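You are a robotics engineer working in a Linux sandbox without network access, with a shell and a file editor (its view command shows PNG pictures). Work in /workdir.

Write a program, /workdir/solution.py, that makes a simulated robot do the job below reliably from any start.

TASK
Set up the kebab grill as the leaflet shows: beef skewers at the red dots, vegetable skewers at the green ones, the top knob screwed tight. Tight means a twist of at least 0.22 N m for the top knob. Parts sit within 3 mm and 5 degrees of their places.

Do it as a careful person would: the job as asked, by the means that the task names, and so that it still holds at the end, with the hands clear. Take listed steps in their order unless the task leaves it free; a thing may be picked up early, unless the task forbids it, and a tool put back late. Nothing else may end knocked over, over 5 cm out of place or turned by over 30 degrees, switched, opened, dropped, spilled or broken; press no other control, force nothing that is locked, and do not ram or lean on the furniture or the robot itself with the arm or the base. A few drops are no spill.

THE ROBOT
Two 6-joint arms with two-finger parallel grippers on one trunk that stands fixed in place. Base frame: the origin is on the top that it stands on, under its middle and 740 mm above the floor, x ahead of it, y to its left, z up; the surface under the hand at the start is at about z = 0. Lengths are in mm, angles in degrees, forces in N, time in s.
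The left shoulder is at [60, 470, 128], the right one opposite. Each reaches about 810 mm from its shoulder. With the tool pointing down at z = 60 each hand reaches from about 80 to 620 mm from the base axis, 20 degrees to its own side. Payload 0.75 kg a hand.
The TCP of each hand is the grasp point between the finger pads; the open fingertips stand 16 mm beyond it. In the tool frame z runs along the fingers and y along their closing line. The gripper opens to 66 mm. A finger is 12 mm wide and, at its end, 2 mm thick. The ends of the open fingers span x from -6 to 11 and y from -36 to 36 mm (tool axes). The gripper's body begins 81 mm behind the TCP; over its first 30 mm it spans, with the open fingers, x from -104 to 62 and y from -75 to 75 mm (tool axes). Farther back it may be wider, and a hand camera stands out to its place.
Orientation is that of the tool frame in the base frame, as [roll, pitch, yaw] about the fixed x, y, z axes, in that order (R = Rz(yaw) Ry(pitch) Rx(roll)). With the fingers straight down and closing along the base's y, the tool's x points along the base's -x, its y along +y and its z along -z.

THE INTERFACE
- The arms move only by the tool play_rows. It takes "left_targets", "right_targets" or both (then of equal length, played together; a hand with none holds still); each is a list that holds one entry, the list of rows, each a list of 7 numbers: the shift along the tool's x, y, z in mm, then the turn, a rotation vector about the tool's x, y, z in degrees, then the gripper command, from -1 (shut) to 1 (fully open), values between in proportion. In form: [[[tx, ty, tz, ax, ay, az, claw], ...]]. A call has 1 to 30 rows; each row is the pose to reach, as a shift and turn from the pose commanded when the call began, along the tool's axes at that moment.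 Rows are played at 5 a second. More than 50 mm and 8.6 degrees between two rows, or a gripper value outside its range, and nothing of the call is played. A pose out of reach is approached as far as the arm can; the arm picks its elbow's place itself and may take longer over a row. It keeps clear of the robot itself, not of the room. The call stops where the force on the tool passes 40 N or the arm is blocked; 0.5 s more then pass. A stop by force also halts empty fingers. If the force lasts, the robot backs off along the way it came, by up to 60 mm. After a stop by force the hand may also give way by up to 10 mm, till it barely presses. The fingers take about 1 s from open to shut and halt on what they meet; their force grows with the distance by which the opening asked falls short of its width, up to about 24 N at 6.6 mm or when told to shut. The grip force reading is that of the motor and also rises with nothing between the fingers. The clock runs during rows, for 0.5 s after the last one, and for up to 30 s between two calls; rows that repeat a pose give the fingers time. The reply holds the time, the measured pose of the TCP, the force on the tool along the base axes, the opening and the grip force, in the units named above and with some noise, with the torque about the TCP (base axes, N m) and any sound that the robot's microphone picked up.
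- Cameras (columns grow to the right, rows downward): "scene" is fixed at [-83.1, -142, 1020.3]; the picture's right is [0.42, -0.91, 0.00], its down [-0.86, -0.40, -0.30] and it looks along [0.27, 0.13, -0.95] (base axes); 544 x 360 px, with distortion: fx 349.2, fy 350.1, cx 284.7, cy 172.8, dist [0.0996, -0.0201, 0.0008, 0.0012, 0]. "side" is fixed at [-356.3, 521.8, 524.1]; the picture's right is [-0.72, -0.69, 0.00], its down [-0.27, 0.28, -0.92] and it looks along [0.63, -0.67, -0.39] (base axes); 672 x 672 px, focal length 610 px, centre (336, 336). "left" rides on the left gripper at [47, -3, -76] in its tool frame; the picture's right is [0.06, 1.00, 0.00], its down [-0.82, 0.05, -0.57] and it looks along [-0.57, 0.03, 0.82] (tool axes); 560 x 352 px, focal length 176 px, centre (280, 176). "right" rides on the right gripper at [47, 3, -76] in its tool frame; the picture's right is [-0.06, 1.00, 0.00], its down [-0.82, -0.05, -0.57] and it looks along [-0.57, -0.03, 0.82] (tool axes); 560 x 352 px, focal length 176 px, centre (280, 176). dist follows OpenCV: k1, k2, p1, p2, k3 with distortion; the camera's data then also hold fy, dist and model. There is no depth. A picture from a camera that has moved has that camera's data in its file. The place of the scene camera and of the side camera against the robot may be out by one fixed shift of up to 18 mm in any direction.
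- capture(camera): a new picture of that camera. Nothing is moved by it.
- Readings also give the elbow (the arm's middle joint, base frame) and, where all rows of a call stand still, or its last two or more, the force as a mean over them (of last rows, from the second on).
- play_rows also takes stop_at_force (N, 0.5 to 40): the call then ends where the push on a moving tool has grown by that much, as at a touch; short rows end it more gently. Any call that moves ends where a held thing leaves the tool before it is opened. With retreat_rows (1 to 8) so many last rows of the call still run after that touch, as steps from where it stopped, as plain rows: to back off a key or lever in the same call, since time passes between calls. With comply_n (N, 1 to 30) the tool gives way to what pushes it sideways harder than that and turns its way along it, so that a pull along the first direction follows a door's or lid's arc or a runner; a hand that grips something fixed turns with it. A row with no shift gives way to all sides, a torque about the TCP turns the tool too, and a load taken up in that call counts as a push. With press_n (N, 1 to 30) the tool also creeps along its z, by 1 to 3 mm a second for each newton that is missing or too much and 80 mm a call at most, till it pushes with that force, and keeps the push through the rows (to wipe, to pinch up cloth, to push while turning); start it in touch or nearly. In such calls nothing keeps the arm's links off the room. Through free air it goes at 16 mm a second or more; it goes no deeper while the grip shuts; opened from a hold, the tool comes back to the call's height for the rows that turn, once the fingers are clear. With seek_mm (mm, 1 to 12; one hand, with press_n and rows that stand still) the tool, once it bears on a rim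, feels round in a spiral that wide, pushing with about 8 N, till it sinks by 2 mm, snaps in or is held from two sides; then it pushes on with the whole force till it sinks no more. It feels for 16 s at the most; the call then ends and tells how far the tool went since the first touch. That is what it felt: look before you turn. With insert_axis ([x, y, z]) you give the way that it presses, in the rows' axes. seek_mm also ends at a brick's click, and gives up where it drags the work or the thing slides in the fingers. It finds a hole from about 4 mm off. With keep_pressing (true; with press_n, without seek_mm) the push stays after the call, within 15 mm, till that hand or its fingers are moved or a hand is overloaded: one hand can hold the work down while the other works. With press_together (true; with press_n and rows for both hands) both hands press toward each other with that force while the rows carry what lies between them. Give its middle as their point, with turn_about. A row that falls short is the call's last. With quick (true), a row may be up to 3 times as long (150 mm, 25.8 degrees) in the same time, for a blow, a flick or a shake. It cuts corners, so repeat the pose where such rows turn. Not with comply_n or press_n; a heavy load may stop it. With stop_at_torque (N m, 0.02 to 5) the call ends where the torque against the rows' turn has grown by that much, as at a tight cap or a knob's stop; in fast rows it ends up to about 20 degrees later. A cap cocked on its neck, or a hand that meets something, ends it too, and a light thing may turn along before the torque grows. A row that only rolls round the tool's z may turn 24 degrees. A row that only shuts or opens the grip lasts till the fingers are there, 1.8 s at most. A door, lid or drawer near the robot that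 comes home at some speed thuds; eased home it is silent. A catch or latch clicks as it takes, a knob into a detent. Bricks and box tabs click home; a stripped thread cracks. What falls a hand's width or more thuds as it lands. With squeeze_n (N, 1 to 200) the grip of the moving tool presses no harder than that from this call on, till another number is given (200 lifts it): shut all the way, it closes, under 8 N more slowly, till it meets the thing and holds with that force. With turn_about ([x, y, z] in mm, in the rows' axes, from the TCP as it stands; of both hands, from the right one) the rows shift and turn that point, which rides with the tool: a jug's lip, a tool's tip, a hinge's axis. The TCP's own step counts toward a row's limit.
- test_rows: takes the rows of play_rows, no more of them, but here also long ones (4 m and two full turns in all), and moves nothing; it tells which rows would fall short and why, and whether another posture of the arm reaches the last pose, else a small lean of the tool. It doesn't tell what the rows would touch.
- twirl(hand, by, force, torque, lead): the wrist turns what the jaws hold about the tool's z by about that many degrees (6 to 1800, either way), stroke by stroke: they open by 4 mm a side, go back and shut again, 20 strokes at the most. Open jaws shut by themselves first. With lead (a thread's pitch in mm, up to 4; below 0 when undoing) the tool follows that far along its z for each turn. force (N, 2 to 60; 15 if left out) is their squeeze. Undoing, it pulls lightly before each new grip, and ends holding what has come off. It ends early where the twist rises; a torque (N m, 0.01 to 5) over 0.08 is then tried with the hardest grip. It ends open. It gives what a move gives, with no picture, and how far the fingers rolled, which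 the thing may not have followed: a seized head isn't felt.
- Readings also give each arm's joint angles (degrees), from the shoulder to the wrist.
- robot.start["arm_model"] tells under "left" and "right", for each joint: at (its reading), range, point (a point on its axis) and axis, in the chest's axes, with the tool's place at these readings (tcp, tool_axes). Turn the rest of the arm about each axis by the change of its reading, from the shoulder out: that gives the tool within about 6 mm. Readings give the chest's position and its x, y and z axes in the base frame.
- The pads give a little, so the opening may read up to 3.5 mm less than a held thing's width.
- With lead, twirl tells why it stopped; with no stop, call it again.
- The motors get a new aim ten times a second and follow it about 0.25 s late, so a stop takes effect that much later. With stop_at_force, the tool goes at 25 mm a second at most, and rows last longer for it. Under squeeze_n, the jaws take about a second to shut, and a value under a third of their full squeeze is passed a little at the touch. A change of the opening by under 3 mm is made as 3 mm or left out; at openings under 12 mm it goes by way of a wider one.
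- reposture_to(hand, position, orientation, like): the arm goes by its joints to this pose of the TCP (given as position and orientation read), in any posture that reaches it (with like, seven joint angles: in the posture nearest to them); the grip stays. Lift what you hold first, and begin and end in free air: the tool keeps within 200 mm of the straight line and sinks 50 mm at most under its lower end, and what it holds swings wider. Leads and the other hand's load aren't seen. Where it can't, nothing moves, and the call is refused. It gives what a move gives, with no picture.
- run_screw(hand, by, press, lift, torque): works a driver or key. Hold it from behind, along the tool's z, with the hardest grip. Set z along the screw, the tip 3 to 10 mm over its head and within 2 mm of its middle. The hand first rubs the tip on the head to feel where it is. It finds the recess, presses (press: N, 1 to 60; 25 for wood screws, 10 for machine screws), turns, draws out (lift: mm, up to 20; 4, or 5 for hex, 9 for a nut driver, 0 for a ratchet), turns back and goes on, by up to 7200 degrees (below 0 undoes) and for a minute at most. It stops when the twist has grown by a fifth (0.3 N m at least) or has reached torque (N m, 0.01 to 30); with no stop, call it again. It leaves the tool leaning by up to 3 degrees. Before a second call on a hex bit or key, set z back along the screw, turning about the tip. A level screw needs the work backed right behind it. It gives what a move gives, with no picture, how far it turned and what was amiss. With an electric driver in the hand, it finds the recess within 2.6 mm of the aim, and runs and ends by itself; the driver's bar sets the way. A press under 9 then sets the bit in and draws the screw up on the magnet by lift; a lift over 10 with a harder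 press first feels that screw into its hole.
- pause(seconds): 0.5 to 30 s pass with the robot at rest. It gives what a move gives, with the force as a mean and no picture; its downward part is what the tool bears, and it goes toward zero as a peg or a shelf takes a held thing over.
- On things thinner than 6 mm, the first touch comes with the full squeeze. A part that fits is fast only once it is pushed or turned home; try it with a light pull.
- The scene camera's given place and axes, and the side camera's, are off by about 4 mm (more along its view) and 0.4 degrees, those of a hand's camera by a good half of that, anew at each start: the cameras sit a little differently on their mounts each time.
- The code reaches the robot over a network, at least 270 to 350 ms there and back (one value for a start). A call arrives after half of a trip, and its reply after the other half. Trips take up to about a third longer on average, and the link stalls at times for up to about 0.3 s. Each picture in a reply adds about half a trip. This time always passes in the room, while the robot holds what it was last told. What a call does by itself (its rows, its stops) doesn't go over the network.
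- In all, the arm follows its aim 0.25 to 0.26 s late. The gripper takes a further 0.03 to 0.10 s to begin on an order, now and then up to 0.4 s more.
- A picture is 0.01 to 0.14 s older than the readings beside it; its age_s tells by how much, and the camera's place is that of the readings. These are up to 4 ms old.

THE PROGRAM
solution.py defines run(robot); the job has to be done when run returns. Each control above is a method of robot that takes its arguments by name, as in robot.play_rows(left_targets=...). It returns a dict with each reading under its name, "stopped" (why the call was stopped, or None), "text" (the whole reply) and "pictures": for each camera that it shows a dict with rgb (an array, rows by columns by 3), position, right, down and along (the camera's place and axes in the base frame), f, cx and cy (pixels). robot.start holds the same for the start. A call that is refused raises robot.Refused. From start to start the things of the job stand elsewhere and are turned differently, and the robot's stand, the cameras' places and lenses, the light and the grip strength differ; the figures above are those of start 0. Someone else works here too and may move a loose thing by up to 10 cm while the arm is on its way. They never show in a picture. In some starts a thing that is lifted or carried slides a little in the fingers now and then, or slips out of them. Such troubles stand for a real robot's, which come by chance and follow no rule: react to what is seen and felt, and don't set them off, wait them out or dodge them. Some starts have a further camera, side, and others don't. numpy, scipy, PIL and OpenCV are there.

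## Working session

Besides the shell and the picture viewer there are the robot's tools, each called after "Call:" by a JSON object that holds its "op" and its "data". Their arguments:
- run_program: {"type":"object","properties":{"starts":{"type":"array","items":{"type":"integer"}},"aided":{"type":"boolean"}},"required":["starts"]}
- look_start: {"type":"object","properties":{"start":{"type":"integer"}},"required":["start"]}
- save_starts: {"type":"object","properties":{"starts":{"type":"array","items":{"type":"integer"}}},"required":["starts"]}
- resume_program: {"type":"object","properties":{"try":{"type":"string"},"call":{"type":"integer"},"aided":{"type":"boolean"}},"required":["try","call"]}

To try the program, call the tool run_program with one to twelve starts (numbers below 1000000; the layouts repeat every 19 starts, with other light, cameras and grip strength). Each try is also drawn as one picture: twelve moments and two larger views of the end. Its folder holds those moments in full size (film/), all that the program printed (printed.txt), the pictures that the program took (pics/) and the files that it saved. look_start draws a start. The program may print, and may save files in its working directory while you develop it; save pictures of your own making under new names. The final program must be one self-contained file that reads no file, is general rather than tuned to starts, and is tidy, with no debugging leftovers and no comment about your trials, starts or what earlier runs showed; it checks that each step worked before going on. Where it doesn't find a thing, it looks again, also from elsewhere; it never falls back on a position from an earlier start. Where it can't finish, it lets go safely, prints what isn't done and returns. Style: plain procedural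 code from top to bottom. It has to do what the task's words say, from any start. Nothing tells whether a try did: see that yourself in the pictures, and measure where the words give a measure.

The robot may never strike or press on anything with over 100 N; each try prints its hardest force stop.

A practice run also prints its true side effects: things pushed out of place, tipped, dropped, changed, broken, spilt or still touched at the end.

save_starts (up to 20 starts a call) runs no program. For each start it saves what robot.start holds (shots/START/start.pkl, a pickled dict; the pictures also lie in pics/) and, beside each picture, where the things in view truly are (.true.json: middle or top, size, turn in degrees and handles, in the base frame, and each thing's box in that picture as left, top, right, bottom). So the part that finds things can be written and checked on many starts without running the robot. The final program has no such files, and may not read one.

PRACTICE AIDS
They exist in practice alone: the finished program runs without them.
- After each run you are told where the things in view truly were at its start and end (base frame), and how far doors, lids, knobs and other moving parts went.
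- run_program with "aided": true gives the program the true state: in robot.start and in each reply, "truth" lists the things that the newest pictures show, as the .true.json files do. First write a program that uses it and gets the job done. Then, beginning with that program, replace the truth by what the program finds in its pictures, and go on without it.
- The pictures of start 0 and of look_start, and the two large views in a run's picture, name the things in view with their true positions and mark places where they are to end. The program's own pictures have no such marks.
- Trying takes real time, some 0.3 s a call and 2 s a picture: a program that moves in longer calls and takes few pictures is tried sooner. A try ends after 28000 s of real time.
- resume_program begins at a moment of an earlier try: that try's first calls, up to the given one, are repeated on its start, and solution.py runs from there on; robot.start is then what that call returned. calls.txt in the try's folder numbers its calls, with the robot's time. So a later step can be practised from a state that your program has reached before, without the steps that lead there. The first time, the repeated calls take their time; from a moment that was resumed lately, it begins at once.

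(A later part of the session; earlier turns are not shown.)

```bash
cd /workdir && cat src/h_work.py
```

```text
# ---------------------------------------------------------------- taking and setting parts

# height of the fingers' lowest corner on the part, how far they reach past its axis, its width, room to open, tilts by preference
GRASPS = {"collar": (1.5, 5, 56, 10, (53, 46, 57)), "guard": (141, 12, 45, 21, (50, 60, 40, 70)),
          "cup": (19, 11, 20, 24, (25, 33, 15, 42, 50)), "star": (5.5, 6, 25, 22, (20, 30, 10, 40, 50)),
          "knob": (3, 8, 33, 22, (20, 10, 28, 36)), **{k: (156, 12, 9.6, 26, (25, 35, 15, 45, 55)) for k in SKEWERS}}
# height of the part's foot on the grill, how far above that it meets its guide, and how far above it comes in
SEATS = {"collar": (45, 175, 222), "guard": (56, 10, 214), "cup": (45, 12, 28), "star": (220, 34, 48), "knob": (247, 8, 24),
         **{k: (60, 27, 42) for k in SKEWERS}}
AZIMUTHS = rad(np.arange(0, 360, 10))
# how much better it is to have the camera above the fingers than under them
OVERHEAD = {"collar": 0, "guard": 8, "cup": 3, "star": 0, "knob": 4, **{k: -12 for k in SKEWERS}}
BACK, LIFT, PITCH = 45.0, 45.0, 1.25
# the skewers are all left leaning the same way round the post, and the star is turned to meet them
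LEAN, STAR_TURN = rad(2.0), rad(5.0)


def grasp_pose(kind, tilt, roll, azimuth=0.0):
    """The tool's pose in the frame of the part that it holds."""
    low, past = GRASPS[kind][:2]
    return frame([0, 0, low + past * np.cos(tilt) + 6 * np.sin(tilt)], tool_axes(azimuth, tilt, roll)) @ frame([0, 0, past - 16])


def room_for(h, T, opening, skip=()):
    """How much room the arm has at each of these tool poses; the fingertips may come closer than the rest."""
    balls = hand_balls(opening)
    balls[:, 3] -= np.clip(balls[:, 2] + 20, 0, 30) * 0.3
    q = ik(h, T).reshape(-1, 6)
    free = deg(np.minimum(q - arms[h]["offset"] - JOINT_LOW, JOINT_HIGH - q + arms[h]["offset"]).min(1))
    return np.minimum(clearance(h, q, balls, tuple(skip) + (OTHER[h],)), 8 + free).reshape(T.shape[:-2])


def all_grasps(kind):
    """Tool poses on a part by tilt, by side of the camera and by azimuth."""
    return np.array([[grasp_pose(kind, rad(tilt), roll, AZIMUTHS) for roll in (0, np.pi)] for tilt in GRASPS[kind][4]])


def room_to_take(h, part, G):
    width, spare = GRASPS[part["kind"]][2:4]
    T = part["T"] @ G
    return room_for(h, np.stack([T, T @ frame([0, 0, -BACK]), raised(T, LIFT)]), width + spare, [part["name"]]).min(0)


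def room_to_set(h, kind, T, top):
    poses = [T @ frame([0, 0, -BACK])] + [raised(T, z) for z in np.linspace(0, top, 2 + top // 70)]
    return room_for(h, np.stack(poses), GRASPS[kind][2] + 0.75 * GRASPS[kind][3]).min(0)


def seat_of(kind, place):
    """Where a part belongs: on the post, or on the peg of that number."""
    return grill["T"] @ frame(polar(0 if place is None else PEGS, (place or 0) * np.pi / 3, SEATS[kind][0]))


def choose_move(loose, places):
    """Takes the place that is hardest to fill, and gives it with the best part, hand and grasp, and the room that the arm has."""
    kind = loose[0]["kind"]
    G = all_grasps(kind)
    take = np.array([[room_to_take(h, part, G) for h in HANDS] for part in loose])[..., None]
    q = np.array([[ik(h, part["T"] @ G) for h in HANDS] for part in loose])[..., None, :]
    liking = np.array([0, OVERHEAD[kind]])[:, None, None] - max(OVERHEAD[kind], 0) - 1.5 * np.arange(len(G))[:, None, None, None]
    liking = liking + 0.03 * np.minimum(take, 40) - 0.5 * np.abs(q[..., 3])
    choices = []
    for place in places:
        T = seat_of(kind, place) @ G
        room = np.minimum(take, np.array([room_to_set(h, kind, T, SEATS[kind][2]) for h in HANDS])[..., None, :])
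        if kind == "star":
            room = np.where(np.abs(wrap(AZIMUTHS[:, None] - AZIMUTHS, np.pi / 3)) < 0.01, room, -99)
        swirl = np.abs(q[..., 5] - np.array([ik(h, T)[..., None, :, 5] for h in HANDS]))
        worth = np.minimum(room, 18) + 3 * np.minimum(room - 6, 0) + liking - 3 * np.maximum(swirl - 2, 0)
        k = np.unravel_index(np.argmax(worth), worth.shape)
        choices.append((np.maximum(worth.max((1, 2, 3, 4, 5)), 0).sum(), place, loose[k[0]], HANDS[k[1]], G[k[2:5]], room[k]))
    return min(choices, key=lambda c: c[0])[1:]


def hold(h, part, G):
    """Notes the tool's pose on the part that it holds."""
    part["grasp"] = G
    balls = part_balls(part["kind"])
    arms[h]["load"] = np.c_[apply(inv(G), balls[:, :3]), balls[:, 3]]


def holding(h, part):
    return abs(arms[h]["opening"] + 1.5 - GRASPS[part["kind"]][2]) < 4.5


def food_edges(view, C):
    """Edges between the pieces of food on a skewer, as the camera at C in its frame sees them."""
    a, z = np.meshgrid(bearing(C[:3, 3]) + np.linspace(-0.7, 0.7, 9), np.arange(45, 150, 0.2), indexing="ij")
    P = polar(11, a, z)
    edges = np.dstack([P, polar(1, a + np.pi / 2), 0 * P + UP, 0 * P]).reshape(-1, 12)
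    uv, normal, strength = edge_profiles(view, C, edges, 0)
    fall, strength = sample(view["rgb"], uv - normal) - sample(view["rgb"], uv + normal), strength[:, 1].reshape(a.shape)
    edges[:, 9:] = unit(fall)
    return edges[((strength == ndimage.maximum_filter1d(strength, 35)) & (strength > 7)).ravel()]


def take(h, part, G):
    """Goes for the part, with a look from above and one from near, and lifts it."""
    kind, arm, views = part["kind"], arms[h], []
    width, spare = GRASPS[kind][2:4]
    park(OTHER[h])
    set_grip(h, width + spare)
    for lifts in ((80, 55, 30), (0,)):
        qs = ik(h, np.array([raised(part["T"] @ G @ frame([0, 0, -BACK]), z) for z in lifts]))
        if not any(travel(h, q) for q in qs[clearance(h, qs) > (12 if lifts[0] else 0)][:1]):
            if lifts[0]:
                continue
            trouble("there is no way to the " + kind)
        views.append(look(h))
        T, share = locate(views[-1:], kind, part["T"], 14 if len(views) == 1 else 5)
        log("locate", part["name"], share, T[:3, 3] - part["T"][:3, 3])
        if share < 0.55:
            trouble("the %s isn't where it was" % kind)
        part["T"] = locate(views, kind, T, 3)[0] if len(views) > 1 else T
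        mark_part(part)
    log("both", part["T"][:3, 3] - T[:3, 3])
    T = part["T"]
    glide(h, T @ G @ frame([0, 0, -BACK + 10]), 0.3)
    glide(h, T @ G, 0.3)
    settle(h, (0, 0, 8), 1.2, 3)
    miss = miss_at(h, (0, 0, 8))
    if norm(miss) > 6:
        trouble("the fingers don't get round the " + kind)
    set_grip(h, 0)
    log("shut", miss, arm["opening"], bot["reply"][h + "_grasp_force"])
    if not holding(h, part):
        trouble("the %s isn't caught" % kind)
    view = look(h) if kind in SKEWERS else None
    G = inv(T) @ (view["tool"] if view else arm["T"])
    aside = apply(inv(G), [0, 0, GRASPS[kind][0] + 8])[1] * G[:3, 1]
    G = (nudge(np.r_[0, 0, 0, np.cross(UP, aside) / GRASPS[kind][0]]) if view else frame(aside)) @ G
    part["food"] = food_edges(view, G @ arm["mount"]) if view else np.zeros((0, 12))
    del posts[part["name"]]
    hold(h, part, G)
    glide(h, raised(fk(h, arm["goal"]), LIFT), 0.25)


def measure_hold(h, part):
    """Looks how the part sits in the fingers; returns the picture."""
    if not holding(h, part):
        trouble("the %s has left the fingers" % part["kind"])
    kind, G, view = part["kind"], part["grasp"], look(h)
    pinch = frame(apply(G, [0, 0, 16 - GRASPS[kind][1]]) * UP, turn(2, bearing(G[:3, 1]) - np.pi / 2))

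    def model(C):
        return np.vstack([part_edges(kind, C), part["food"]])

    step, tip = (1.5, 3.0) if kind == "star" else (1.0, 1.0) if kind in SKEWERS + ("guard",) else (0.75, 2.5)
    x, z, pitch, yaw = (a.ravel() for a in np.meshgrid(np.arange(-4.5 // step, 5 // step + 1) * step, np.arange(-12, 4.1, 1.5),
                                                       rad(np.arange(-15, 15.1, tip)), rad(np.arange(-16, 17, 2) if kind == "star" else 0)))
    poses = view["tool"] @ inv(G) @ pinch @ frame(np.c_[x, 0 * x, z], turn(1, pitch) @ turn(2, yaw)) @ inv(pinch)
    score = edge_scores(view, model(G @ arms[h]["mount"]), inv(view["T"]) @ poses)
    spread = [1.0, 0.3, 1.0] + ([0.03] * 3 if kind == "star" else [0.008, 0.008 if kind == "knob" else 0.02, 1e-4])
    T, share = best_fit([view], model, poses, score, 0.004 * np.hypot(x, z) + (0.6 if kind == "knob" else 0.25) * np.abs(pitch), pinch, spread, 7)
    log("hold", kind, share, *(lambda D: (D[:3, 3], deg(rotvec(D[:3, :3]))))(inv(pinch) @ G @ inv(view["tool"]) @ T @ pinch))
    view.update(kind=kind, G0=G, G1=inv(T) @ view["tool"], holder=view["tool"], food=part["food"], share=share)
    if share > 0.45:
        hold(h, part, inv(T) @ view["tool"])
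    return view


def check_base(view, h):
    """Follows small shifts of the base in a hand's picture; False if the base isn't where it was."""
    for *centre, r in arms[h]["load"]:
        cover(view, centre + r * np.vstack([np.eye(3), -np.eye(3)]) * 1.3, 2, arms[h]["mount"])
    B = grill["T"]
    shot = view, lambda u: inv(B @ nudge(np.r_[u[:3], 0, 0, u[3]])) @ view["T"], base_edges
    u, _, share, count = fit([shot], np.zeros(4), [0.8, 0.8, 0.4, 0.005])
    log("base", share, count, u * [1, 1, 1, 57])
    if share > 0.6 and count > 14:
        grill["T"] = B @ nudge([u[0], u[1], 0, 0, 0, u[3]])
        mark_base()
    return share > 0.4 or count < 25


def bring(h, part, seats, top):
    """Carries the part to above that one of the seats which suits the arm best, and gives its number."""
    room = room_to_set(h, part["kind"], seats @ part["grasp"], top)
    qs = ik(h, raised(seats @ part["grasp"], top))
    worth = np.minimum(room, 20) - 0.5 * np.abs(qs[:, 3]) - 0.3 * np.abs(qs - arms[h]["q"]).sum(1)
    best = [k for k in np.argsort(-worth)[:3] if room[k] > 1]
    for level in (True, False):
        for k in best:
            log("bring", level, room[k], deg(qs[k]))
            if travel(h, qs[k], 14, level):
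                return k
    trouble("there is no way to the place of the " + part["kind"])


def foot_height(h, part, seat):
    return apply(inv(seat) @ arms[h]["T"], inv(part["grasp"])[:3, 3])[2]


def sink(h, part, seat, z, pace=0.15):
    """Sends the part's foot to that height over the seat; gives the height that it gets to."""
    glide(h, raised(seat @ part["grasp"], z), pace)
    log("  at", float(z), apply(inv(seat) @ arms[h]["T"], inv(part["grasp"])[:3, 3]), bot["reply"][h + "_force"])
    return foot_height(h, part, seat)


def wiggle(h, part, seat, z):
    """Circles and twists the part, ever wider, where it bears at that height; True as soon as it sinks."""
    a = np.arange(19) * np.pi / 6
    for size in (1.5, 3.0, 4.5, 6.0):
        ways = frame(polar(size * np.minimum(1, np.minimum(a, a[::-1])), 1.3 * a, z - 8), turn(2, rad(1.5 * size) * np.sin(a)))
        play(h, ik(h, seat @ ways @ part["grasp"]))
        log("  wiggle", size, foot_height(h, part, seat), bot["reply"][h + "_force"])
        if foot_height(h, part, seat) < z - 3:
            return True
    return False


def lower(h, part, seat, entry, top):
    """Lowers the part onto its guide and down till it bears; False, with the part raised again, if it doesn't go home."""
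    kind, foot = part["kind"], inv(part["grasp"])[:3, 3]
    if top > entry + 25:
        sink(h, part, seat, top, 0.2)
        settle(h, foot, 1.5, 2)
    levels = [*np.linspace(top, entry + 6, 2 + (top - entry) // 24)[1:], *np.linspace(entry - 11, -7, 1 + int(np.ceil(max(entry - 4, 0) / 22)))]
    for level in levels:
        aim = seat @ frame(R=turn(2, STAR_TURN * (kind == "star" and level > 15)))
        z = sink(h, part, aim, level)
        if level == entry + 6:
            settle(h, foot, 0.7, 4)
        elif z > max(level + 7, 5):
            if kind in SKEWERS or not wiggle(h, part, aim, z):
                break
            z = sink(h, part, aim, level)
    else:
        if z < -3.5:
            z = sink(h, part, seat, -13)
        if -6 < z < 5:
            sink(h, part, seat, z - 0.5)
            return True
    sink(h, part, seat, top, 0.3)
    return False


def release(h, part):
    width, spare = GRASPS[part["kind"]][2:4]
    set_grip(h, width + 0.75 * spare, 2)
    arms[h]["load"] = np.zeros((0, 4))
    glide(h, fk(h, arms[h]["goal"]) @ frame([0, 0, -BACK]), 0.3)


def knob_poses(seat, G, a, z):
    return seat @ frame(polar(0, a, z), turn(2, a)) @ G


def stroke_room(h, seat, G):
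    """Whether the arm can go on turning the knob, at each of the azimuths."""
    T = knob_poses(seat, G, AZIMUTHS, 0)
    q = ik(h, T)
    return (np.minimum(room_for(h, T, 48), room_for(h, raised(T, -12), 48)) > 9) & (np.abs(q - np.roll(q, 1, 0)).max(1) < 0.6)


def stroke_length(fits, k):
    """How many steps the knob can be turned clockwise from azimuth k."""
    return max(int(np.argmin(np.r_[np.roll(fits[::-1], k + 1)[:30], False])) - 1, 0)


def screw_down(h, part, seat):
    """Turns the held knob down the stud, stroke by stroke, till it is tight."""
    arm, G = arms[h], part["grasp"]
    z = foot_height(h, part, seat) - 1.5
    angle = stroke_length(stroke_room(h, seat, G), 0) * AZIMUTHS[1]
    follow(h, ik(h, knob_poses(seat, G, np.linspace(0, -angle, 60), z)), 0.8)
    release(h, part)
    posts["knob"] = np.array([[*seat[:2, 3], 17, seat[2, 3], seat[2, 3] + 22]])
    grasps = [grasp_pose("knob", rad(tilt), roll) for tilt in (20, 28, 14) for roll in (0, np.pi)]
    lengths = np.array([[stroke_length(fits, k) for k in range(36)] for fits in (stroke_room(h, seat, G) for G in grasps)])
    i, k = np.unravel_index(np.argmax(lengths), lengths.shape)
    G, high, low = grasps[i], AZIMUTHS[k], AZIMUTHS[k] - lengths[i, k] * AZIMUTHS[1]
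    log("range", deg(low), deg(high), z, deg(angle), i)
    if not travel(h, ik(h, knob_poses(seat, G, high, z) @ frame([0, 0, -BACK]))):
        trouble("there is no way back to the knob")
    del posts["knob"]
    glide(h, knob_poses(seat, G, high, z), 0.3)
    part["grasp"] = G
    for stroke in range(int(14 * 2 * np.pi / (high - low))):
        settle(h, (0, 0, 8), 1.5, 2)
        if stroke % 3 == 0:
            T, share = locate([look(h)], "knob", raised(seat, z), 3, 3.0)
            log("knob at", share, apply(inv(seat), T[:3, 3]))
        set_grip(h, 0)
        drop = PITCH * (high - low) / (2 * np.pi)
        stopped = follow(h, ik(h, knob_poses(seat, G, np.linspace(high, low, 60), np.linspace(z, z - drop, 60))), 1.0, stop_at_torque=0.2)
        z = max(z - drop, -12)
        log("stroke", stroke, stopped, z, apply(inv(seat), apply(arm["T"], inv(G)[:3, 3])), bot["reply"][h + "_force"], 100 * np.array(bot["reply"][h + "_moment"]), arm["opening"])
        if stopped:
            return True
        set_grip(h, 46)
        follow(h, ik(h, knob_poses(seat, G, np.linspace(low, high, 60), z)), 1.15)
    return False


def mount(place, part, h, G, room):
    kind = part["kind"]
    _, entry, top = SEATS[kind]
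    log("MOUNT", part["name"], place, h, room, deg(np.arccos(-G[2, 2])), "under" if G[2, 0] < 0 else "over", deg(ik(h, part["T"] @ G)))
    if room < 1:
        trouble("there is no room to take the " + kind)
    take(h, part, G)
    turns = frame(R=turn(2, AZIMUTHS[::6] if kind == "star" else AZIMUTHS))
    if kind == "knob":
        fits = stroke_room(h, seat_of(kind, place), part["grasp"])
        lengths = np.array([stroke_length(fits, k) for k in range(36)])
        turns = turns[lengths >= min(lengths.max(), 6)]
    spin = turns[bring(h, part, seat_of(kind, place) @ turns, top)]
    for attempt in range(8 if kind in SKEWERS else 3):
        check_base(measure_hold(h, part), h)
        seat = seat_of(kind, place) @ spin
        aside = polar(5.5, bearing(seat[:3, :3] @ part["grasp"][:3, 2]) + np.pi * attempt + attempt // 2 * np.pi / 3) * (kind in SKEWERS and attempt > 1)
        if lower(h, part, frame(aside) @ seat, entry, top):
            break
    else:
        trouble("the %s doesn't go on" % kind)
    if kind == "knob":
        log("TIGHT", screw_down(h, part, seat))
        bot["hand"] = h
        part.update(T=seat, placed=True, place=place)
        return
    if kind in SKEWERS:
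        pivot = raised(seat, 13)[:3, 3]
        outward = unit((pivot - grill["T"][:3, 3]) * [1, 1, 0])
        glide(h, nudge(np.r_[pivot, -LEAN * outward]) @ frame(-pivot) @ raised(seat, foot_height(h, part, seat)) @ part["grasp"], 0.1)
    release(h, part)
    view = look(h)
    T, share = locate([view], kind, seat, 9, 0.7)
    log("PLACED", part["name"], share, apply(frame(R=turn(2, -(place or 0) * np.pi / 3)) @ inv(seat_of(kind, place)), T[:3, 3]))
    part.update(T=seat, placed=True, place=place)
    grill["on"][part["name"]] = [[*apply(inv(grill["T"]), seat[:3, 3])[:2], r, SEATS[kind][0] + foot, SEATS[kind][0] + top] for r, foot, top in SHAPES[kind]]
    mark_base()
    check_base(view, h)


def let_go(h, part):
    """Opens the hand and backs it away."""
    if len(arms[h]["load"]) and holding(h, part):
        trouble("still held")
    log("LET GO", arms[h]["T"][:3, 3], look(h)["n"])
    arms[h]["load"] = np.zeros((0, 4))
    set_grip(h, GRASPS[part["kind"]][2] + GRASPS[part["kind"]][3])
    glide(h, fk(h, arms[h]["goal"]) @ frame([0, 0, -BACK]), 0.3)
    set_grip(h, FULL)


def find_again(part):
    """Looks for a part that isn't where it was."""
    for h in HANDS:
        park(h)
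    views = [look("scene")]
    views[0]["T"] = bot["scene"]
    for h in HANDS:
        eyes = part["T"][:3, 3] * [1, 1, 0] + polar(dice.uniform(0, 200, 400), dice.uniform(-np.pi, np.pi, 400), dice.uniform(280, 380, 400))
        qs = viewpoints(h, part["T"][:3, 3] * [1, 1, 0], eyes, dice.uniform(-np.pi, np.pi, 400), 20)
        good = np.flatnonzero(clearance(h, qs) > 30)
        if len(good) and travel(h, qs[good[np.argmin(norm(eyes[good, :2] - part["T"][:2, 3], axis=1))]]):
            views.append(look(h))
            park(h)
    found = find_standing(views, part["kind"], 1, taken_places(part)) if part["kind"] not in SKEWERS else []
    log("AGAIN", part["name"], [T[:3, 3] - part["T"][:3, 3] for T in found])
    if not found:
        trouble("the %s isn't found" % part["kind"])
    part["T"] = found[0]
    mark_part(part)


STEPS = (("collar", [None]), ("guard", [None]), ("cup", range(6)), (SKEWERS[0], (1, 3, 5)), (SKEWERS[1], (0, 2, 4)), ("star", [None]), ("knob", [None]))


def assemble():
    for kind, places in STEPS:
        for attempt in range(len(places) + 4):
            free = [k for k in places if k not in [p["place"] for p in parts if p["kind"] == kind and p["placed"]]]
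            if not free:
                break
            place, part, h, G, room = choose_move([p for p in parts if p["kind"] == kind and not p["placed"]], free)
            try:
                mount(place, part, h, G, room)
            except RuntimeError as why:
                log("TROUBLE", why)
                checkpoint("trouble")
                let_go(h, part)
                find_again(part)
            checkpoint(part["name"])
        else:
            trouble("the %s fails again and again" % kind)
```

```bash
cd /workdir && cat src/c_see.py src/d_move.py
```

```text
# ---------------------------------------------------------------- pictures and edge fitting

RED, LIGHT, COOL = np.array([1.0, -1, 0]), np.array([0.3, 0.4, 0.3]), np.array([-1.0, 0, 1])


def make_view(picture):
    u, _, vt = np.linalg.svd(np.array([picture["right"], picture["down"], picture["along"]], float).T)
    rgb = np.asarray(picture["rgb"], np.float32)
    return {"rgb": rgb, "T": frame(picture["position"], u @ vt), "dist": picture.get("dist"),
            "f": np.array([picture["f"], picture.get("fy", picture["f"])]),
            "c": np.array([picture["cx"], picture["cy"]]) - 0.5, "open": np.ones(rgb.shape[:2], np.float32)}


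def project(view, P, T=None):
    T = view["T"] if T is None else T
    C = (np.asarray(P, float) - T[:3, 3]) @ T[:3, :3]
    n = np.clip(C[..., :2] / np.maximum(C[..., 2:], 1e-3), -30, 30)
    if view["dist"] is not None:
        k1, k2, p1, p2, k3 = view["dist"]
        x, y = n[..., 0], n[..., 1]
        r = np.minimum(x * x + y * y, 1.9)
        g = 1 + r * (k1 + r * (k2 + r * k3))
        n = np.stack([x * g + 2 * p1 * x * y + p2 * (r + 2 * x * x), y * g + p1 * (r + 2 * y * y) + 2 * p2 * x * y], -1)
    return n * view["f"] + view["c"]


def sample(image, uv):
    flat = uv.reshape(-1, 2).astype(np.float32)
    padded = np.concatenate([flat, np.zeros((1024 - len(flat) % 1024, 2), np.float32)]).reshape(-1, 1024, 2)
    values = cv2.remap(image, padded, None, cv2.INTER_LINEAR, borderMode=cv2.BORDER_CONSTANT)
    return values.reshape((-1,) + image.shape[2:])[:len(flat)].reshape(uv.shape[:-1] + image.shape[2:])


def cover(view, P, grow=2, T=None):
    """Marks what lies behind the convex hull of the points as unseen."""
    hull = cv2.convexHull(np.round(project(view, P, T)).astype(np.int32))
    cv2.fillConvexPoly(view["open"], hull, 0)
    cv2.polylines(view["open"], [hull], True, 0, 2 * grow + 1)


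def cover_fingers(view, mount, opening):
    for s in (-1, 1):
        rings = [[[x, s * (opening / 2 + y), z] for x in (-w, w) for y in (0, t)]
                 for z, w, t in ((16, 6, 2), (-46, 30, 26), (-66, 22, 26))]
        cover(view, rings[0] + rings[1], 4, mount)
        cover(view, rings[1] + rings[2], 8, mount)


def unblocked(eye, P, rows):
    """Whether the sight lines to the points miss the upright cylinders."""
    rows = np.asarray(rows, float).reshape(-1, 5)
    d, o = (P - eye)[:, None], eye[:2] - rows[:, :2]
    a, b = (d[..., :2] ** 2).sum(-1) + 1e-9, (d[..., :2] * o).sum(-1)
    square = b * b - a * ((o * o).sum(-1) - rows[:, 2] ** 2)
    root, dz = np.sqrt(np.maximum(square, 0)), np.where(np.abs(d[..., 2]) < 1e-6, 1e-6, d[..., 2])
    t0, t1 = (rows[:, 3] - eye[2]) / dz, (rows[:, 4] - eye[2]) / dz
    enter = np.maximum(np.maximum((-b - root) / a, np.minimum(t0, t1)), 0)
    leave = np.minimum(np.minimum((-b + root) / a, np.maximum(t0, t1)), 1)
    return ~((square > 0) & ((leave - enter) * norm(d, axis=-1) > 1.5)).any(1)


def ring(r, z, n, colour=None, at=(0, 0), side=0, eye=None):
    """Edge points of a level circle as rows of place, tangent, outward direction and the colour that falls outward."""
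    a = (np.arange(n) + 0.5) * 2 * np.pi / n
    rows = np.hstack([polar(r, a, z) + [at[0], at[1], 0], polar(1, a + np.pi / 2), polar(1, a),
                      np.tile(np.zeros(3) if colour is None else colour, (n, 1))])
    return rows[side * ((eye - rows[:, :3]) * rows[:, 6:9]).sum(1) > 0] if side else rows


def flanks(r, z0, z1, n, eye, colour=None, at=(0, 0)):
    """Edge points on the two outlines of an upright cylinder, as seen from the eye."""
    d = eye[:2] - at
    n = n if norm(d) > 1.1 * r else 0
    a = np.repeat(bearing(d) + np.array([-1, 1]) * np.arccos(min(r / norm(d), 1)), n)
    return np.hstack([polar(r, a, np.tile(np.linspace(z0, z1, n), 2)) + [at[0], at[1], 0], np.tile(UP, (2 * n, 1)), polar(1, a),
                      np.tile(np.zeros(3) if colour is None else colour, (2 * n, 1))])


def edge_profiles(view, T, edges, reach):
    """Picture places, outward normals and edge strength along these normals; T is the camera in the edges' frame."""
    uv, ahead, outside = project(view, edges[:, :3] + 0.2 * np.stack([0 * edges[:, :3], edges[:, 3:6], edges[:, 6:9]]), T)
    along = unit(ahead - uv)
    normal = along[:, ::-1] * [1, -1]
    normal *= np.where(((outside - uv) * normal).sum(1) < 0, -1, 1)[:, None]
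    steps = np.arange(-reach - 1, reach + 1.1, 0.5)
    line = uv[:, None] + steps[:, None] * normal[:, None]
    profile = sum(sample(view["rgb"], line + k * along[:, None]) for k in (-0.8, 0, 0.8)) / 3
    fall = profile[:, :-2] - profile[:, 2:]
    strength = np.where(edges[:, 9:].any(1)[:, None], (fall * edges[:, None, 9:]).sum(-1), norm(fall, axis=-1) / 1.7)
    return uv, normal, strength * (ndimage.minimum_filter1d(sample(view["open"], line), 5)[:, 1:-1] > 0.99)


def find_edges(view, T, edges, reach, least=3.0):
    """The edges that were found, where they are in the picture, their normals and weights."""
    uv, normal, strength = edge_profiles(view, T, edges, reach)
    steps = np.arange(-reach - 0.5, reach + 0.6, 0.5)
    mid, low, high = strength[:, 1:-1], strength[:, :-2], strength[:, 2:]
    peaks = np.where((mid >= low) & (mid > high) & (low != 0) & (high != 0), mid, 0)
    k = np.argmax(peaks * np.exp(-0.5 * (steps[1:-1] / (0.7 * reach)) ** 2), 1)
    i = np.arange(len(k))
    offset = steps[1:-1][k] + 0.25 * (low - high)[i, k] / np.minimum((low + high - 2 * mid)[i, k], -1e-6)
    good = peaks[i, k] > least
    return edges[good], (uv + offset[:, None] * normal)[good], normal[good], np.minimum(peaks[i, k] / (4 * least), 1)[good]


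def fit(shots, x0, spread, reaches=(3, 2, 1.5, 1.5), noise=0.35):
    """Fits x so that model edges meet those of the pictures.

    A shot is a view, a function of x that gives the camera in the model's frame, and a function of that camera
    that gives the edges. Returns x, its information matrix, the share of the edges in view that agree, and how many are in view."""
    x, spread = np.array(x0, float), np.array(spread, float)
    for reach in reaches:
        found, total = [], 0
        for view, camera, model in shots:
            edges = model(camera(x))
            edges = edges[sample(view["open"], project(view, edges[:, :3], camera(x))) > 0.99]
            total += len(edges)
            if len(edges):
                found.append((view, camera) + find_edges(view, camera(x), edges, reach))
        if sum(len(f[2]) for f in found) < 6:
            return x, np.zeros((len(x), len(x))), 0.0, total
        weight = np.concatenate([f[5] for f in found])

        def miss(x):
            return np.concatenate([((project(v, e[:, :3], camera(x)) - uv) * n).sum(1) for v, camera, e, uv, n, _ in found])

        r = miss(x)
        J = np.stack([(miss(x + step) - r) * 100 for step in np.diag(spread / 100)], 1)
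        u = np.zeros(len(x))
        for _ in range(6):
            w = weight / (1 + ((r + J @ u) / (0.3 * reach)) ** 2) ** 2 / noise ** 2
            H = (J.T * w) @ J
            u = -np.linalg.solve(H + np.eye(len(x)), J.T @ (w * r) + (x - x0) / spread)
        x = x + u * spread
    return x, H / np.outer(spread, spread), (np.abs(miss(x)) < 0.7).sum() / total, total


def best_shift(view, T, edges, reach):
    """The shift of the picture, in pixels, at which it shows most of the edges, and how well it shows them."""
    edges = edges[sample(view["open"], project(view, edges[:, :3], T)) > 0.99]
    if len(edges) < 6:
        return np.zeros(2), 0.0
    uv, normal, _ = edge_profiles(view, T, edges, 0)
    smooth = cv2.GaussianBlur(view["rgb"], (0, 0), 1.2)
    slope = np.stack([cv2.Sobel(smooth, -1, 1, 0), cv2.Sobel(smooth, -1, 0, 1)], -1) / -8
    slope = np.pad(slope * view["open"][..., None, None], ((reach, reach), (reach, reach), (0, 0), (0, 0)))
    score = np.zeros((2 * reach + 1, 2 * reach + 1))
    for (u, v), n, colour in zip(np.round(uv).astype(int), normal, edges[:, 9:]):
        fall = slope[v:v + 2 * reach + 1, u:u + 2 * reach + 1] @ n
        s = np.maximum(fall @ colour, 0) if colour.any() else norm(fall, axis=-1) / 1.7
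        score += s / (s + 6)
    return np.array(np.unravel_index(np.argmax(score), score.shape))[::-1] - reach, score.max() / len(edges)


def swing(view, T, point, shift):
    """The small turn of the camera that moves the point by that shift in the picture."""
    uv = project(view, point, T)
    a, b = (unit(np.r_[(p - view["c"]) / view["f"], 1]) for p in (uv, uv + shift))
    return np.cross(b, a)
# ---------------------------------------------------------------- moving

bot = {}
FULL = 66.0
PARK = {"left": rad([10, -45, 105, 0, 95, 0]), "right": rad([-10, -45, 105, 0, 95, 0])}
GIVE = rad([0, 0.18, 0.19, 0.85, 0.55, 0])
STICK = rad([0.25, 0.22, 0.42, 0.15, 0.08, 0.25])


def trouble(why):
    raise RuntimeError(why)


def note_reply(reply):
    bot["reply"] = reply
    for h, arm in arms.items():
        arm["q"] = ik(h, read_pose(reply, h)) + arm["offset"]
        arm["T"] = fk(h, arm["q"])
        arm["opening"] = reply[h + "_opening"]


def call(name, **arguments):
    try:
        reply = getattr(bot["robot"], name)(**arguments)
    except bot["robot"].Refused as why:
        trouble("a call was refused: %s" % why)
    note_reply(reply)
    return reply


def weight_torques(h, q):
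    elbow, wrist, _, _, _, R = chain(h, q)
    masses = ((0.8, 0.35 * SHOULDER[h] + 0.65 * elbow, 2), (0.32, 0.67 * elbow + 0.33 * wrist, 3),
              (0.41, 0.15 * elbow + 0.85 * wrist, 4), (0.67, wrist + 98 * R[:, 2] - 8 * R[:, 0], 6))
    return sum(-0.00981 * m * jacobian(h, q, p)[2] * (np.arange(6) < n) for m, p, n in masses)


def motor_aim(h, q):
    """What the motors must be told for the joints to get to q, against sag and friction."""
    arm = arms[h]
    arm["way"] = np.clip(arm["way"] + (q - arm["goal"]) / rad(0.12), -1, 1)
    arm["goal"] = q
    load = weight_torques(h, q)
    return q - arm["offset"] - GIVE * load + arm["way"] * (STICK + [0, rad(0.065) * abs(load[1]), 0, 0, 0, 0]) + arm["trim"]


def play(h, qs, opening=None, **options):
    """Plays joint angles as rows; the grip goes to the opening, or stays. True if a stop that was asked for ended it."""
    arm = arms[h]
    arm["grip"] = arm["grip"] if opening is None else float(np.clip(2 * opening / FULL - 1, -1, 1))
    poses = fk(h, np.array([motor_aim(h, q) for q in qs]))
    steps = inv(arm["told"]) @ poses
    rows = np.c_[steps[:, :3, 3], deg(rotvec(steps[:, :3, :3])), np.full(len(steps), arm["grip"])]
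    reply = call("play_rows", **{h + "_targets": [rows.tolist()]}, **options)
    arm["told"] = poses[-1]
    if reply["stopped"]:
        forget_aim(h)
        if not options or "left the tool" in reply["stopped"]:
            trouble("a move was " + reply["stopped"])
    return bool(reply["stopped"])


def forget_aim(h):
    """After a stop the motors' aim is known only roughly."""
    arm = arms[h]
    arm.update(goal=arm["q"], way=np.zeros(6), trim=np.zeros(6), sure=False)
    arm["told"] = fk(h, motor_aim(h, arm["q"]))


def renew_aim(h):
    """Gives the motors a known aim where the arm stands, which must be in free air."""
    forget_aim(h)
    T = arms[h]["told"]
    call("reposture_to", hand=h, position=T[:3, 3].tolist(),
         orientation=Rotation.from_matrix(T[:3, :3]).as_euler("xyz", degrees=True).tolist())
    arms[h]["sure"] = True


def follow(h, path, pace=1.0, **options):
    """Moves along rows of joint angles, with soft starts and stops."""
    T = fk(h, path)
    cost = np.maximum.reduce([norm(np.diff(T[:, :3, 3], axis=0), axis=1) / 33, np.abs(np.diff(path, axis=0)).max(1) / rad(8),
                              norm(rotvec(np.swapaxes(T[:-1, :3, :3], 1, 2) @ T[1:, :3, :3]), axis=1) / rad(6.2)])
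    s = np.r_[0, np.cumsum(cost / pace + 1e-9)]
    calls = int(np.ceil(s[-1] / 25))
    for i in range(calls):
        length = s[-1] / calls
        n = int(np.ceil(length)) + (2 if length > 1.5 else 0)
        w = np.minimum(np.minimum(np.arange(n), np.arange(n)[::-1]) + 1, 3)
        t = (i + np.cumsum(w) / w.sum()) * length
        if play(h, np.stack([np.interp(t, s, path[:, j]) for j in range(6)], 1), **options):
            return True
    return False


def line(h, A, B, step=4.0):
    """Joint angles along the straight way between two tool poses."""
    spin = rotvec(B[:3, :3] @ A[:3, :3].T)
    t = np.linspace(0, 1, int(max(norm(B[:3, 3] - A[:3, 3]), 150 * norm(spin)) / step) + 2)[:, None]
    return ik(h, frame(A[:3, 3] + t * (B[:3, 3] - A[:3, 3]), Rotation.from_rotvec(t * spin).as_matrix() @ A[:3, :3]))


def glide(h, T, pace=0.4):
    follow(h, line(h, fk(h, arms[h]["goal"]), T), pace)


def raised(T, dz):
    return frame([0, 0, dz]) @ T


def miss_at(h, point):
    """How far a point of the tool is from where it was sent."""
    return apply(fk(h, arms[h]["goal"]), point) - apply(arms[h]["T"], point)


def trim_wrist(h, point, gain=0.7):
    """Has the next rows cancel the level miss of a point of the tool, mostly by the wrist, whose joints stick least."""
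    arm = arms[h]
    ease = np.array([0.12, 0.05, 0.05, 1, 1, 0.3])
    J = jacobian(h, arm["q"], apply(arm["T"], point))
    J = np.vstack([J[:2], 0.1 * J[2:3], 25 * J[3:]]) * ease
    arm["trim"] = arm["trim"] + gain * ease * np.linalg.solve(J.T @ J + 400 * np.eye(6), J[:2].T @ miss_at(h, point)[:2])


def settle(h, point=(0, 0, 0), within=1.0, tries=5):
    """Repeats the aim with corrections till a point of the tool is where it was sent."""
    arm = arms[h]
    for _ in range(tries):
        miss, lag = miss_at(h, point), arm["goal"] - arm["q"]
        if norm(miss) > 12 or norm(miss[:2]) < within and abs(miss[2]) < 1.5 * within + 0.5:
            break
        if norm(miss[:2]) > 3 or abs(miss[2]) > 1.5 * within + 0.5:
            far = np.abs(lag) > rad(0.15)
            arm["way"] = np.where(far, np.sign(lag), arm["way"])
            arm["trim"] = np.clip(arm["trim"] + 0.8 * lag * far, -0.015, 0.015)
        else:
            trim_wrist(h, point)
        play(h, [arm["goal"]])


def travel(h, q, margin=20.0, level=False):
    """Moves to the joint angles on a clear path; False if there is none."""
    arm = arms[h]
    if not arm["sure"] or norm(miss_at(h, (0, 0, 0))) > 10:
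        renew_aim(h)
    path = level_path(h, fk(h, q), margin) if level else free_path(h, q, margin)
    if path is None:
        return False
    arm["trim"] = np.zeros(6)
    follow(h, path, 0.7 if len(arm["load"]) else 1.0)
    return True


def set_grip(h, opening, rows=1):
    play(h, [arms[h]["goal"]] * rows, opening)


def park(h):
    if np.abs(arms[h]["goal"] - PARK[h]).max() > 0.02 and not (travel(h, PARK[h], 25) or travel(h, PARK[h], 10)):
        trouble("the %s arm has no clear way back" % h)


def look(camera):
    """A new picture; that of a hand comes with the hand's pose and with the fingers marked as unseen."""
    view = make_view(bot["robot"].capture(camera=camera)["pictures"][camera])
    if camera in HANDS:
        arm = arms[camera]
        view.update(hand=camera, read=ik(camera, view["T"] @ inv(arm["given mount"])))
        place_view(view)
        cover_fingers(view, arm["mount"], arm["opening"])
    return view


def place_view(view):
    arm = arms[view["hand"]]
    view["tool"] = fk(view["hand"], view["read"] + arm["offset"])
    view["T"] = view["tool"] @ arm["mount"]


def viewpoints(h, target, eyes, rolls, dip=14.0):
    """Joint angles that put the hand's camera at the eyes, with the target in the open part of the picture."""
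    ahead = unit(target - eyes)
    R = turn(2, bearing(ahead)) @ turn(1, np.arccos(ahead[:, 2])) @ turn(2, rolls) @ turn(0, rad(-dip))
    return ik(h, frame(eyes, R) @ inv(arms[h]["mount"]))


def wake(robot):
    bot["robot"] = robot
    for h, arm in arms.items():
        mount = inv(read_pose(robot.start, h)) @ make_view(robot.start["pictures"][h])["T"]
        arm.update({"given mount": mount, "mount": mount, "offset": np.zeros(6), "load": np.zeros((0, 4)), "grip": 1.0})
    note_reply(robot.start)
    for h in HANDS:
        forget_aim(h)
```

```bash
cd /workdir && cat src/e_cal.py src/f_parts.py
```

```text
# ---------------------------------------------------------------- the base, and setting the arms right against it

PLATE, RIM, DOTS, PEGS, POST_TOP, STUD_TOP = 45.0, 101.0, 93.9, 60.0, 220.0, 254.0
grill = {"T": np.eye(4), "on": {"post": [[0, 0, 12, 0, POST_TOP]]}}


def base_edges(T, dots=True):
    eye = T[:3, 3]
    edges = [ring(RIM + 0.2, PLATE, 90, LIGHT, side=1, eye=eye), ring(RIM - 0.3, PLATE, 90, 0.7 * COOL + 0.6 * LIGHT, side=-1, eye=eye)]
    if len(grill["on"]) == 1:
        edges += [flanks(12, 60, 205, 12, eye), ring(12, PLATE, 16, side=1, eye=eye)]
    if dots:
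        edges += [ring(5.4, PLATE, 14, RED * (1.5 if k % 2 else -1.5), polar(DOTS, k * np.pi / 3)) for k in range(6)]
    edges = np.vstack(edges)
    return edges[unblocked(eye, edges[:, :3], np.vstack(list(grill["on"].values())) - [0, 0, 0.2, 0, 0])]


def dot_angle(view, T):
    """How far the green dots are turned from the base's x axis."""
    a = rad(np.arange(360))
    uv = project(view, polar(np.array([[DOTS - 2], [DOTS], [DOTS + 2]]), a, PLATE), T)
    seen = sample(view["open"], uv) > 0.99
    red = sample(view["rgb"], uv) @ RED
    red = np.clip((red - np.median(red[seen] if seen.any() else 0)) * seen, -25, 25).sum(0).reshape(3, 120).sum(0)
    return wrap(rad(np.argmax(ndimage.uniform_filter1d(np.roll(red, 60) - red, 6, mode="wrap"))), rad(120))


def sight_base(view, rough):
    """The camera's pose against the base and how sure it is, from one picture; None if the base isn't seen."""
    start, middle, best = inv(grill["T"]) @ view["T"], np.array([0, 0, PLATE]), (0.55, None)
    spread = [15, 15, 15, 0.08, 0.08, 0.08]
    for roll in rad([0, -4, 4, -8, 8] if rough else [0]):
        T = start
        if rough:
            T = T @ nudge(np.r_[0, 0, 0, roll * unit(apply(inv(T), middle))])
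            T = T @ nudge(np.r_[0, 0, 0, swing(view, T, middle, best_shift(view, T, base_edges(T, False), 36)[0])])
            T = T @ nudge(fit([(view, lambda x: T @ nudge(x), lambda C: base_edges(C, False))], np.zeros(6), spread, (8, 6, 4, 3, 2))[0])
            T = frame(R=turn(2, -dot_angle(view, T))) @ T
        x, H, share, _ = fit([(view, lambda x: T @ nudge(x), base_edges)], np.zeros(6), spread)
        if share > best[0]:
            doubt = 2 * np.linalg.inv(H + np.diag(np.power(spread, -2.0))) + np.diag([0.09] * 3 + [2e-6] * 3)
            best = (share, (T @ nudge(x), np.linalg.inv(np.linalg.cholesky(doubt))))
        if share > 0.75:
            break
    return best[1]


def solve_arms(views, guess):
    """Joint offsets, camera mounts and the base's place that fit all sights of the base; returns the misfit of each."""
    spread = np.r_[25, 25, 3, 2.0, np.tile(np.r_[rad([1.5, 0.5, 0.6, 3, 3, 3]), 2, 2, 2, rad([0.25] * 3)], 2)]

    def unpack(u):
        x = u * spread
        return guess @ nudge(np.r_[x[:3], 0, 0, x[3]]), {
            h: (p[:6], arms[h]["given mount"] @ nudge(p[6:])) for h, p in zip(HANDS, x[4:].reshape(2, 12))}

    def misfit(u):
        B, own = unpack(u)
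        E = np.array([inv(B @ v["sight"][0]) @ fk(v["hand"], v["read"] + own[v["hand"]][0]) @ own[v["hand"]][1] for v in views])
        return np.einsum("kij,kj->ki", np.array([v["sight"][1] for v in views]), np.c_[E[:, :3, 3], rotvec(E[:, :3, :3])])

    u = least_squares(lambda u: np.r_[misfit(u).ravel(), u], np.zeros(28), max_nfev=8).x
    u = least_squares(lambda u: np.r_[misfit(u).ravel(), u], u, loss="soft_l1", f_scale=2, max_nfev=12).x
    grill["T"], own = unpack(u)
    for h, (offset, mount) in own.items():
        arms[h]["goal"] = arms[h]["goal"] + offset - arms[h]["offset"]
        arms[h].update(offset=offset, mount=mount)
    for view in views:
        place_view(view)
    return np.sqrt((misfit(u) ** 2).mean(1))


def mark_base(room=0.0):
    rows = np.array([[0, 0, 103, 0, PLATE], [0, 0, 4, 0, STUD_TOP]] + [[*polar(PEGS, k * np.pi / 3)[:2], 4, 0, PLATE + 13] for k in range(6)], float)
    for name, group in [("base", rows), *grill["on"].items()]:
        group = np.array(group, float)
        posts[name] = np.c_[apply(grill["T"], group[:, :3] * [1, 1, 0])[:, :2], group[:, 2] + room, group[:, 3:] + grill["T"][2, 3]]


def calibrate(count=7):
    """Looks at the base from many sides with both hands, to learn where the hands truly are."""
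    views, guess = [], grill["T"]
    for h in HANDS:
        taken = []
        for attempt in range(count + 6):
            sure = len(taken) >= 3
            middle = apply(grill["T"], [0, 0, PLATE + 25])
            eyes = middle + polar(dice.uniform(50, 230, 400), dice.uniform(-np.pi, np.pi, 400), dice.uniform(130 if sure else 230, 330, 400))
            qs = viewpoints(h, middle, eyes, dice.uniform(-np.pi, np.pi, 400))
            qs = qs[clearance(h, qs) > (28 if sure else 36)]
            if not len(qs):
                continue
            novelty = norm((qs[:, None] - np.array(taken or [arms[h]["q"]])) * [2, 1.5, 1.5, 1, 1.5, 0.5], axis=-1).min(1)
            q = qs[np.argmax(novelty) if taken else np.argmin(novelty)]
            if not travel(h, q, 24 if sure else 30):
                continue
            view = look(h)
            view["sight"] = sight_base(view, True)
            if view["sight"] is not None:
                taken.append(q)
                views.append(view)
                solve_arms(views, guess)
                note_reply(bot["reply"])
                mark_base(0 if len(views) > 2 else 15)
            if len(taken) == count:
                break
        if len(taken) < 4:
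            trouble("the %s hand's camera doesn't find the base" % h)
        park(h)
    for view in views:
        view["sight"] = sight_base(view, False) or view["sight"]
    solve_arms(views, guess)
    note_reply(bot["reply"])
    mark_base()
    return views


# ---------------------------------------------------------------- the parts and how they look

SKEWERS = ("beef skewer", "vegetable skewer")
SHAPES = {"collar": [[28, 0, 10], [20, 0, 20]], "guard": [[23, 0, 164]], "cup": [[26, 0, 13], [10, 0, 42]],
          "star": [[73, 0, 4], [13, 0, 16]], "knob": [[17, 0, 22]], **{k: [[2, 0, 30], [19, 30, 150], [5, 150, 190]] for k in SKEWERS}}
IN_RACK = 12.0
parts = []


def outline(edges, eye):
    """The edges that lie on the outline of a convex body."""
    normal = unit(np.cross(edges[:, 3:6], edges[:, :3] - eye))
    normal *= np.where((normal * edges[:, 6:9]).sum(1) < 0, -1, 1)[:, None]
    return edges[((normal @ edges[:, :3].T).max(1) - (normal * edges[:, :3]).sum(1)) < 0.15]


def part_edges(kind, T):
    """The edges of a part that a camera at T in its frame can see."""
    eye, solid = T[:3, 3], [[0, 0, 0.1, 0, 0.1]]
    if kind == "collar":
        edges = [ring(27.9, 10.7, 48), ring(18.1, 21, 32), ring(12.3, 21, 28), ring(28, -0.5, 48, side=1, eye=eye),
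                 flanks(28, 2, 8, 3, eye), flanks(20.2, 12, 17, 4, eye)]
        solid = [[0, 0, 19, 0, 19], [0, 0, 27, 1, 10]]
    elif kind == "guard":
        edges = [ring(22.4, 164, 44), ring(20.8, 164, 44), flanks(22.4, 152, 162, 4, eye), flanks(22.5, 4, 145, 18, eye)]
        edges += [ring(22.5, z, 36, side=1, eye=eye) for z in (0, 13.5, 56.5, 104, 150.5)] + [ring(22.2, z, 36, side=-1, eye=eye) for z in (60, 108.2)]
    elif kind == "cup":
        edges = [ring(26.2, 13.5, 44), ring(24.6, 13.5, 52), ring(9.2, 42, 28), ring(4.8, 42, 20), ring(20.4, 2.6, 44, side=-1, eye=eye),
                 flanks(10, 15, 38, 5, eye)]
        solid = [[0, 0, 9, 0, 41]]
    elif kind == "star":
        edges = [ring(12.7, 16, 24), ring(4.6, 16, 12)]
        for a in np.arange(6) * np.pi / 3:
            edges += [ring(12.2, 3.4, 12, at=polar(PEGS, a)[:2]), ring(9.2, 3.4, 12, at=polar(PEGS, a)[:2])]
            edges += [[np.r_[polar(r, a, 3.6) + polar(3.7, a + s), polar(1, a), polar(1, a + s), 0, 0, 0]]
                      for r in (20, 28, 36, 44) for s in (-np.pi / 2, np.pi / 2)]
        solid = [[0, 0, 12, 0, 15]]
    elif kind == "knob":
        edges = [outline(np.vstack([ring(r, z, 70, -LIGHT) for r, z in ((12.9, 21.4), (16.7, 15.8), (16.7, 6.1))] + [flanks(16.7, 8, 14, 3, eye, -LIGHT)]), eye)]
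    else:
        colour = RED if kind == SKEWERS[0] else -RED
        edges = [outline(np.vstack([ring(r, z, 24, colour) for r, z in ((2, 190), (4.7, 183.5), (4.7, 156.5), (3.4, 154.5))]
                                   + [flanks(4.7, 159, 181, 8, eye, colour)]), eye)]
    edges = np.vstack(edges)
    return edges[unblocked(eye, edges[:, :3], solid)]


def edge_scores(view, edges, poses):
    """How well the picture shows the edges, for each of their poses against the camera."""
    if "slope" not in view:
        smooth = cv2.GaussianBlur(view["rgb"], (0, 0), 1.0)
        view["slope"] = [cv2.Sobel(smooth, -1, *d) / -8 for d in ((1, 0), (0, 1))]
    uv, ahead, outside = (project(view, apply(poses, edges[:, :3] + 0.2 * d), np.eye(4)) for d in (0, edges[:, 3:6], edges[:, 6:9]))
    along = unit(ahead - uv)
    normal = along[..., ::-1] * [1, -1]
    normal *= np.where(((outside - uv) * normal).sum(-1, keepdims=True) < 0, -1, 1)
    gx, gy = (sample(g, uv) for g in view["slope"])
    fall, stray = (gx * n[..., :1] + gy * n[..., 1:] for n in (normal, along))
    s = np.where(edges[:, 9:].any(1), (fall * edges[:, 9:]).sum(-1), norm(fall, axis=-1) / 1.7) - norm(stray, axis=-1) / 1.7
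    seen = sample(view["open"], uv) > 0.99
    return (seen * s / (np.abs(s) + 2)).sum(1) / np.maximum(seen.sum(1), 0.6 * len(edges) + 1)


def walls_round(T):
    """The upright cylinders that may hide a part at this pose."""
    rows = np.vstack([group for group in posts.values()]).astype(float)
    return rows[(norm(rows[:, :2] - T[:2, 3], axis=1) > 25) & (rows[:, 4] > T[2, 3] + 3)]


def best_fit(views, model, poses, score, cost, pivot, spread, tries):
    """Refines the best-scoring poses of a part about a pivot; returns the winner and the share of its edges that agree."""
    probes = apply(poses @ pivot, 25 * np.vstack([np.eye(3), -np.eye(3)]))
    apart = norm(probes[0].mean(0) - views[0]["T"][:3, 3]) / 55
    score, best = score - cost, (0.0, poses[np.argmin(cost)], 0.0)
    for _ in range(tries):
        k = np.argmax(score)
        P = poses[k] @ pivot
        shots = [(v, lambda u, v=v: inv(P @ nudge(u) @ inv(pivot)) @ v["T"], model) for v in views]
        u, _, share, count = fit(shots, np.zeros(6), spread)
        if share * count >= 12 and share - 2 * cost[k] > best[0]:
            best = share - 2 * cost[k], P @ nudge(u) @ inv(pivot), share
        score[norm(probes - probes[k], axis=-1).max(1) < apart] = -9
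    return best[1:]


def locate(views, kind, T, reach, rise=1.0):
    """Looks for a part within reach of its supposed place; returns its pose and the share of its edges that agree."""
    walls = walls_round(T)

    def model(C):
        edges = part_edges(kind, C)
        return edges[unblocked(apply(T, C[:3, 3]), apply(T, edges[:, :3]), walls)]

    step = min(norm(v["T"][:3, 3] - apply(T, [0, 0, SHAPES[kind][-1][2]])) for v in views) / 100
    shifts = np.arange(-(reach // step), reach // step + 1) * step
    yaws = rad(np.arange(-30, 30, 3) if reach > 8 else np.arange(-6, 7, 2)) if kind == "star" else [0.0]
    x, y, yaw = (a.ravel() for a in np.meshgrid(shifts, shifts, yaws))
    poses = frame(np.c_[x, y, 0 * x] + T[:3, 3], T[:3, :3] @ turn(2, yaw))
    score = np.mean([edge_scores(v, model(inv(T) @ v["T"]), inv(v["T"]) @ poses) for v in views], 0)
    return best_fit(views, model, poses, score, 0.001 * np.hypot(x, y), frame([0, 0, SHAPES[kind][-1][2]], T[:3, :3].T),
                    [3, 3, rise, 1e-4, 1e-4, 0.05 if kind == "star" else 1e-4], 4)


def part_balls(kind):
    """Balls (x, y, z, radius) that fill a part."""
    rows = []
    for r, foot, top in SHAPES[kind]:
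        size = min(r, max((top - foot) / 2, 4))
        heights = np.linspace(foot + size, top - size, min(int((top - foot) / size), 7)) if top - foot > 2.5 * size else [(foot + top) / 2]
        n = min(int(np.ceil(2 * np.pi * (r - size) / size)), 18)
        rows += [[*p, size] for z in heights for p in polar(r - size, np.linspace(0, 2 * np.pi, max(n, 1), endpoint=False), z)]
    return np.array(rows)


def upright(T):
    return T[2, 2] > 0.97


def mark_part(part):
    T = part["T"]
    if upright(T):
        posts[part["name"]] = np.array([[*T[:2, 3], r, T[2, 3] + foot, T[2, 3] + top] for r, foot, top in SHAPES[part["kind"]]])
    else:
        balls = part_balls(part["kind"])
        posts[part["name"]] = np.array([[x, y, r, z - r, z + r] for (x, y, z), r in zip(apply(T, balls[:, :3]), balls[:, 3])])


def add_part(kind, T):
    parts.append({"kind": kind, "name": "%s %d" % (kind, 1 + sum(p["kind"] == kind for p in parts)), "T": T, "placed": False})
    mark_part(parts[-1])
```

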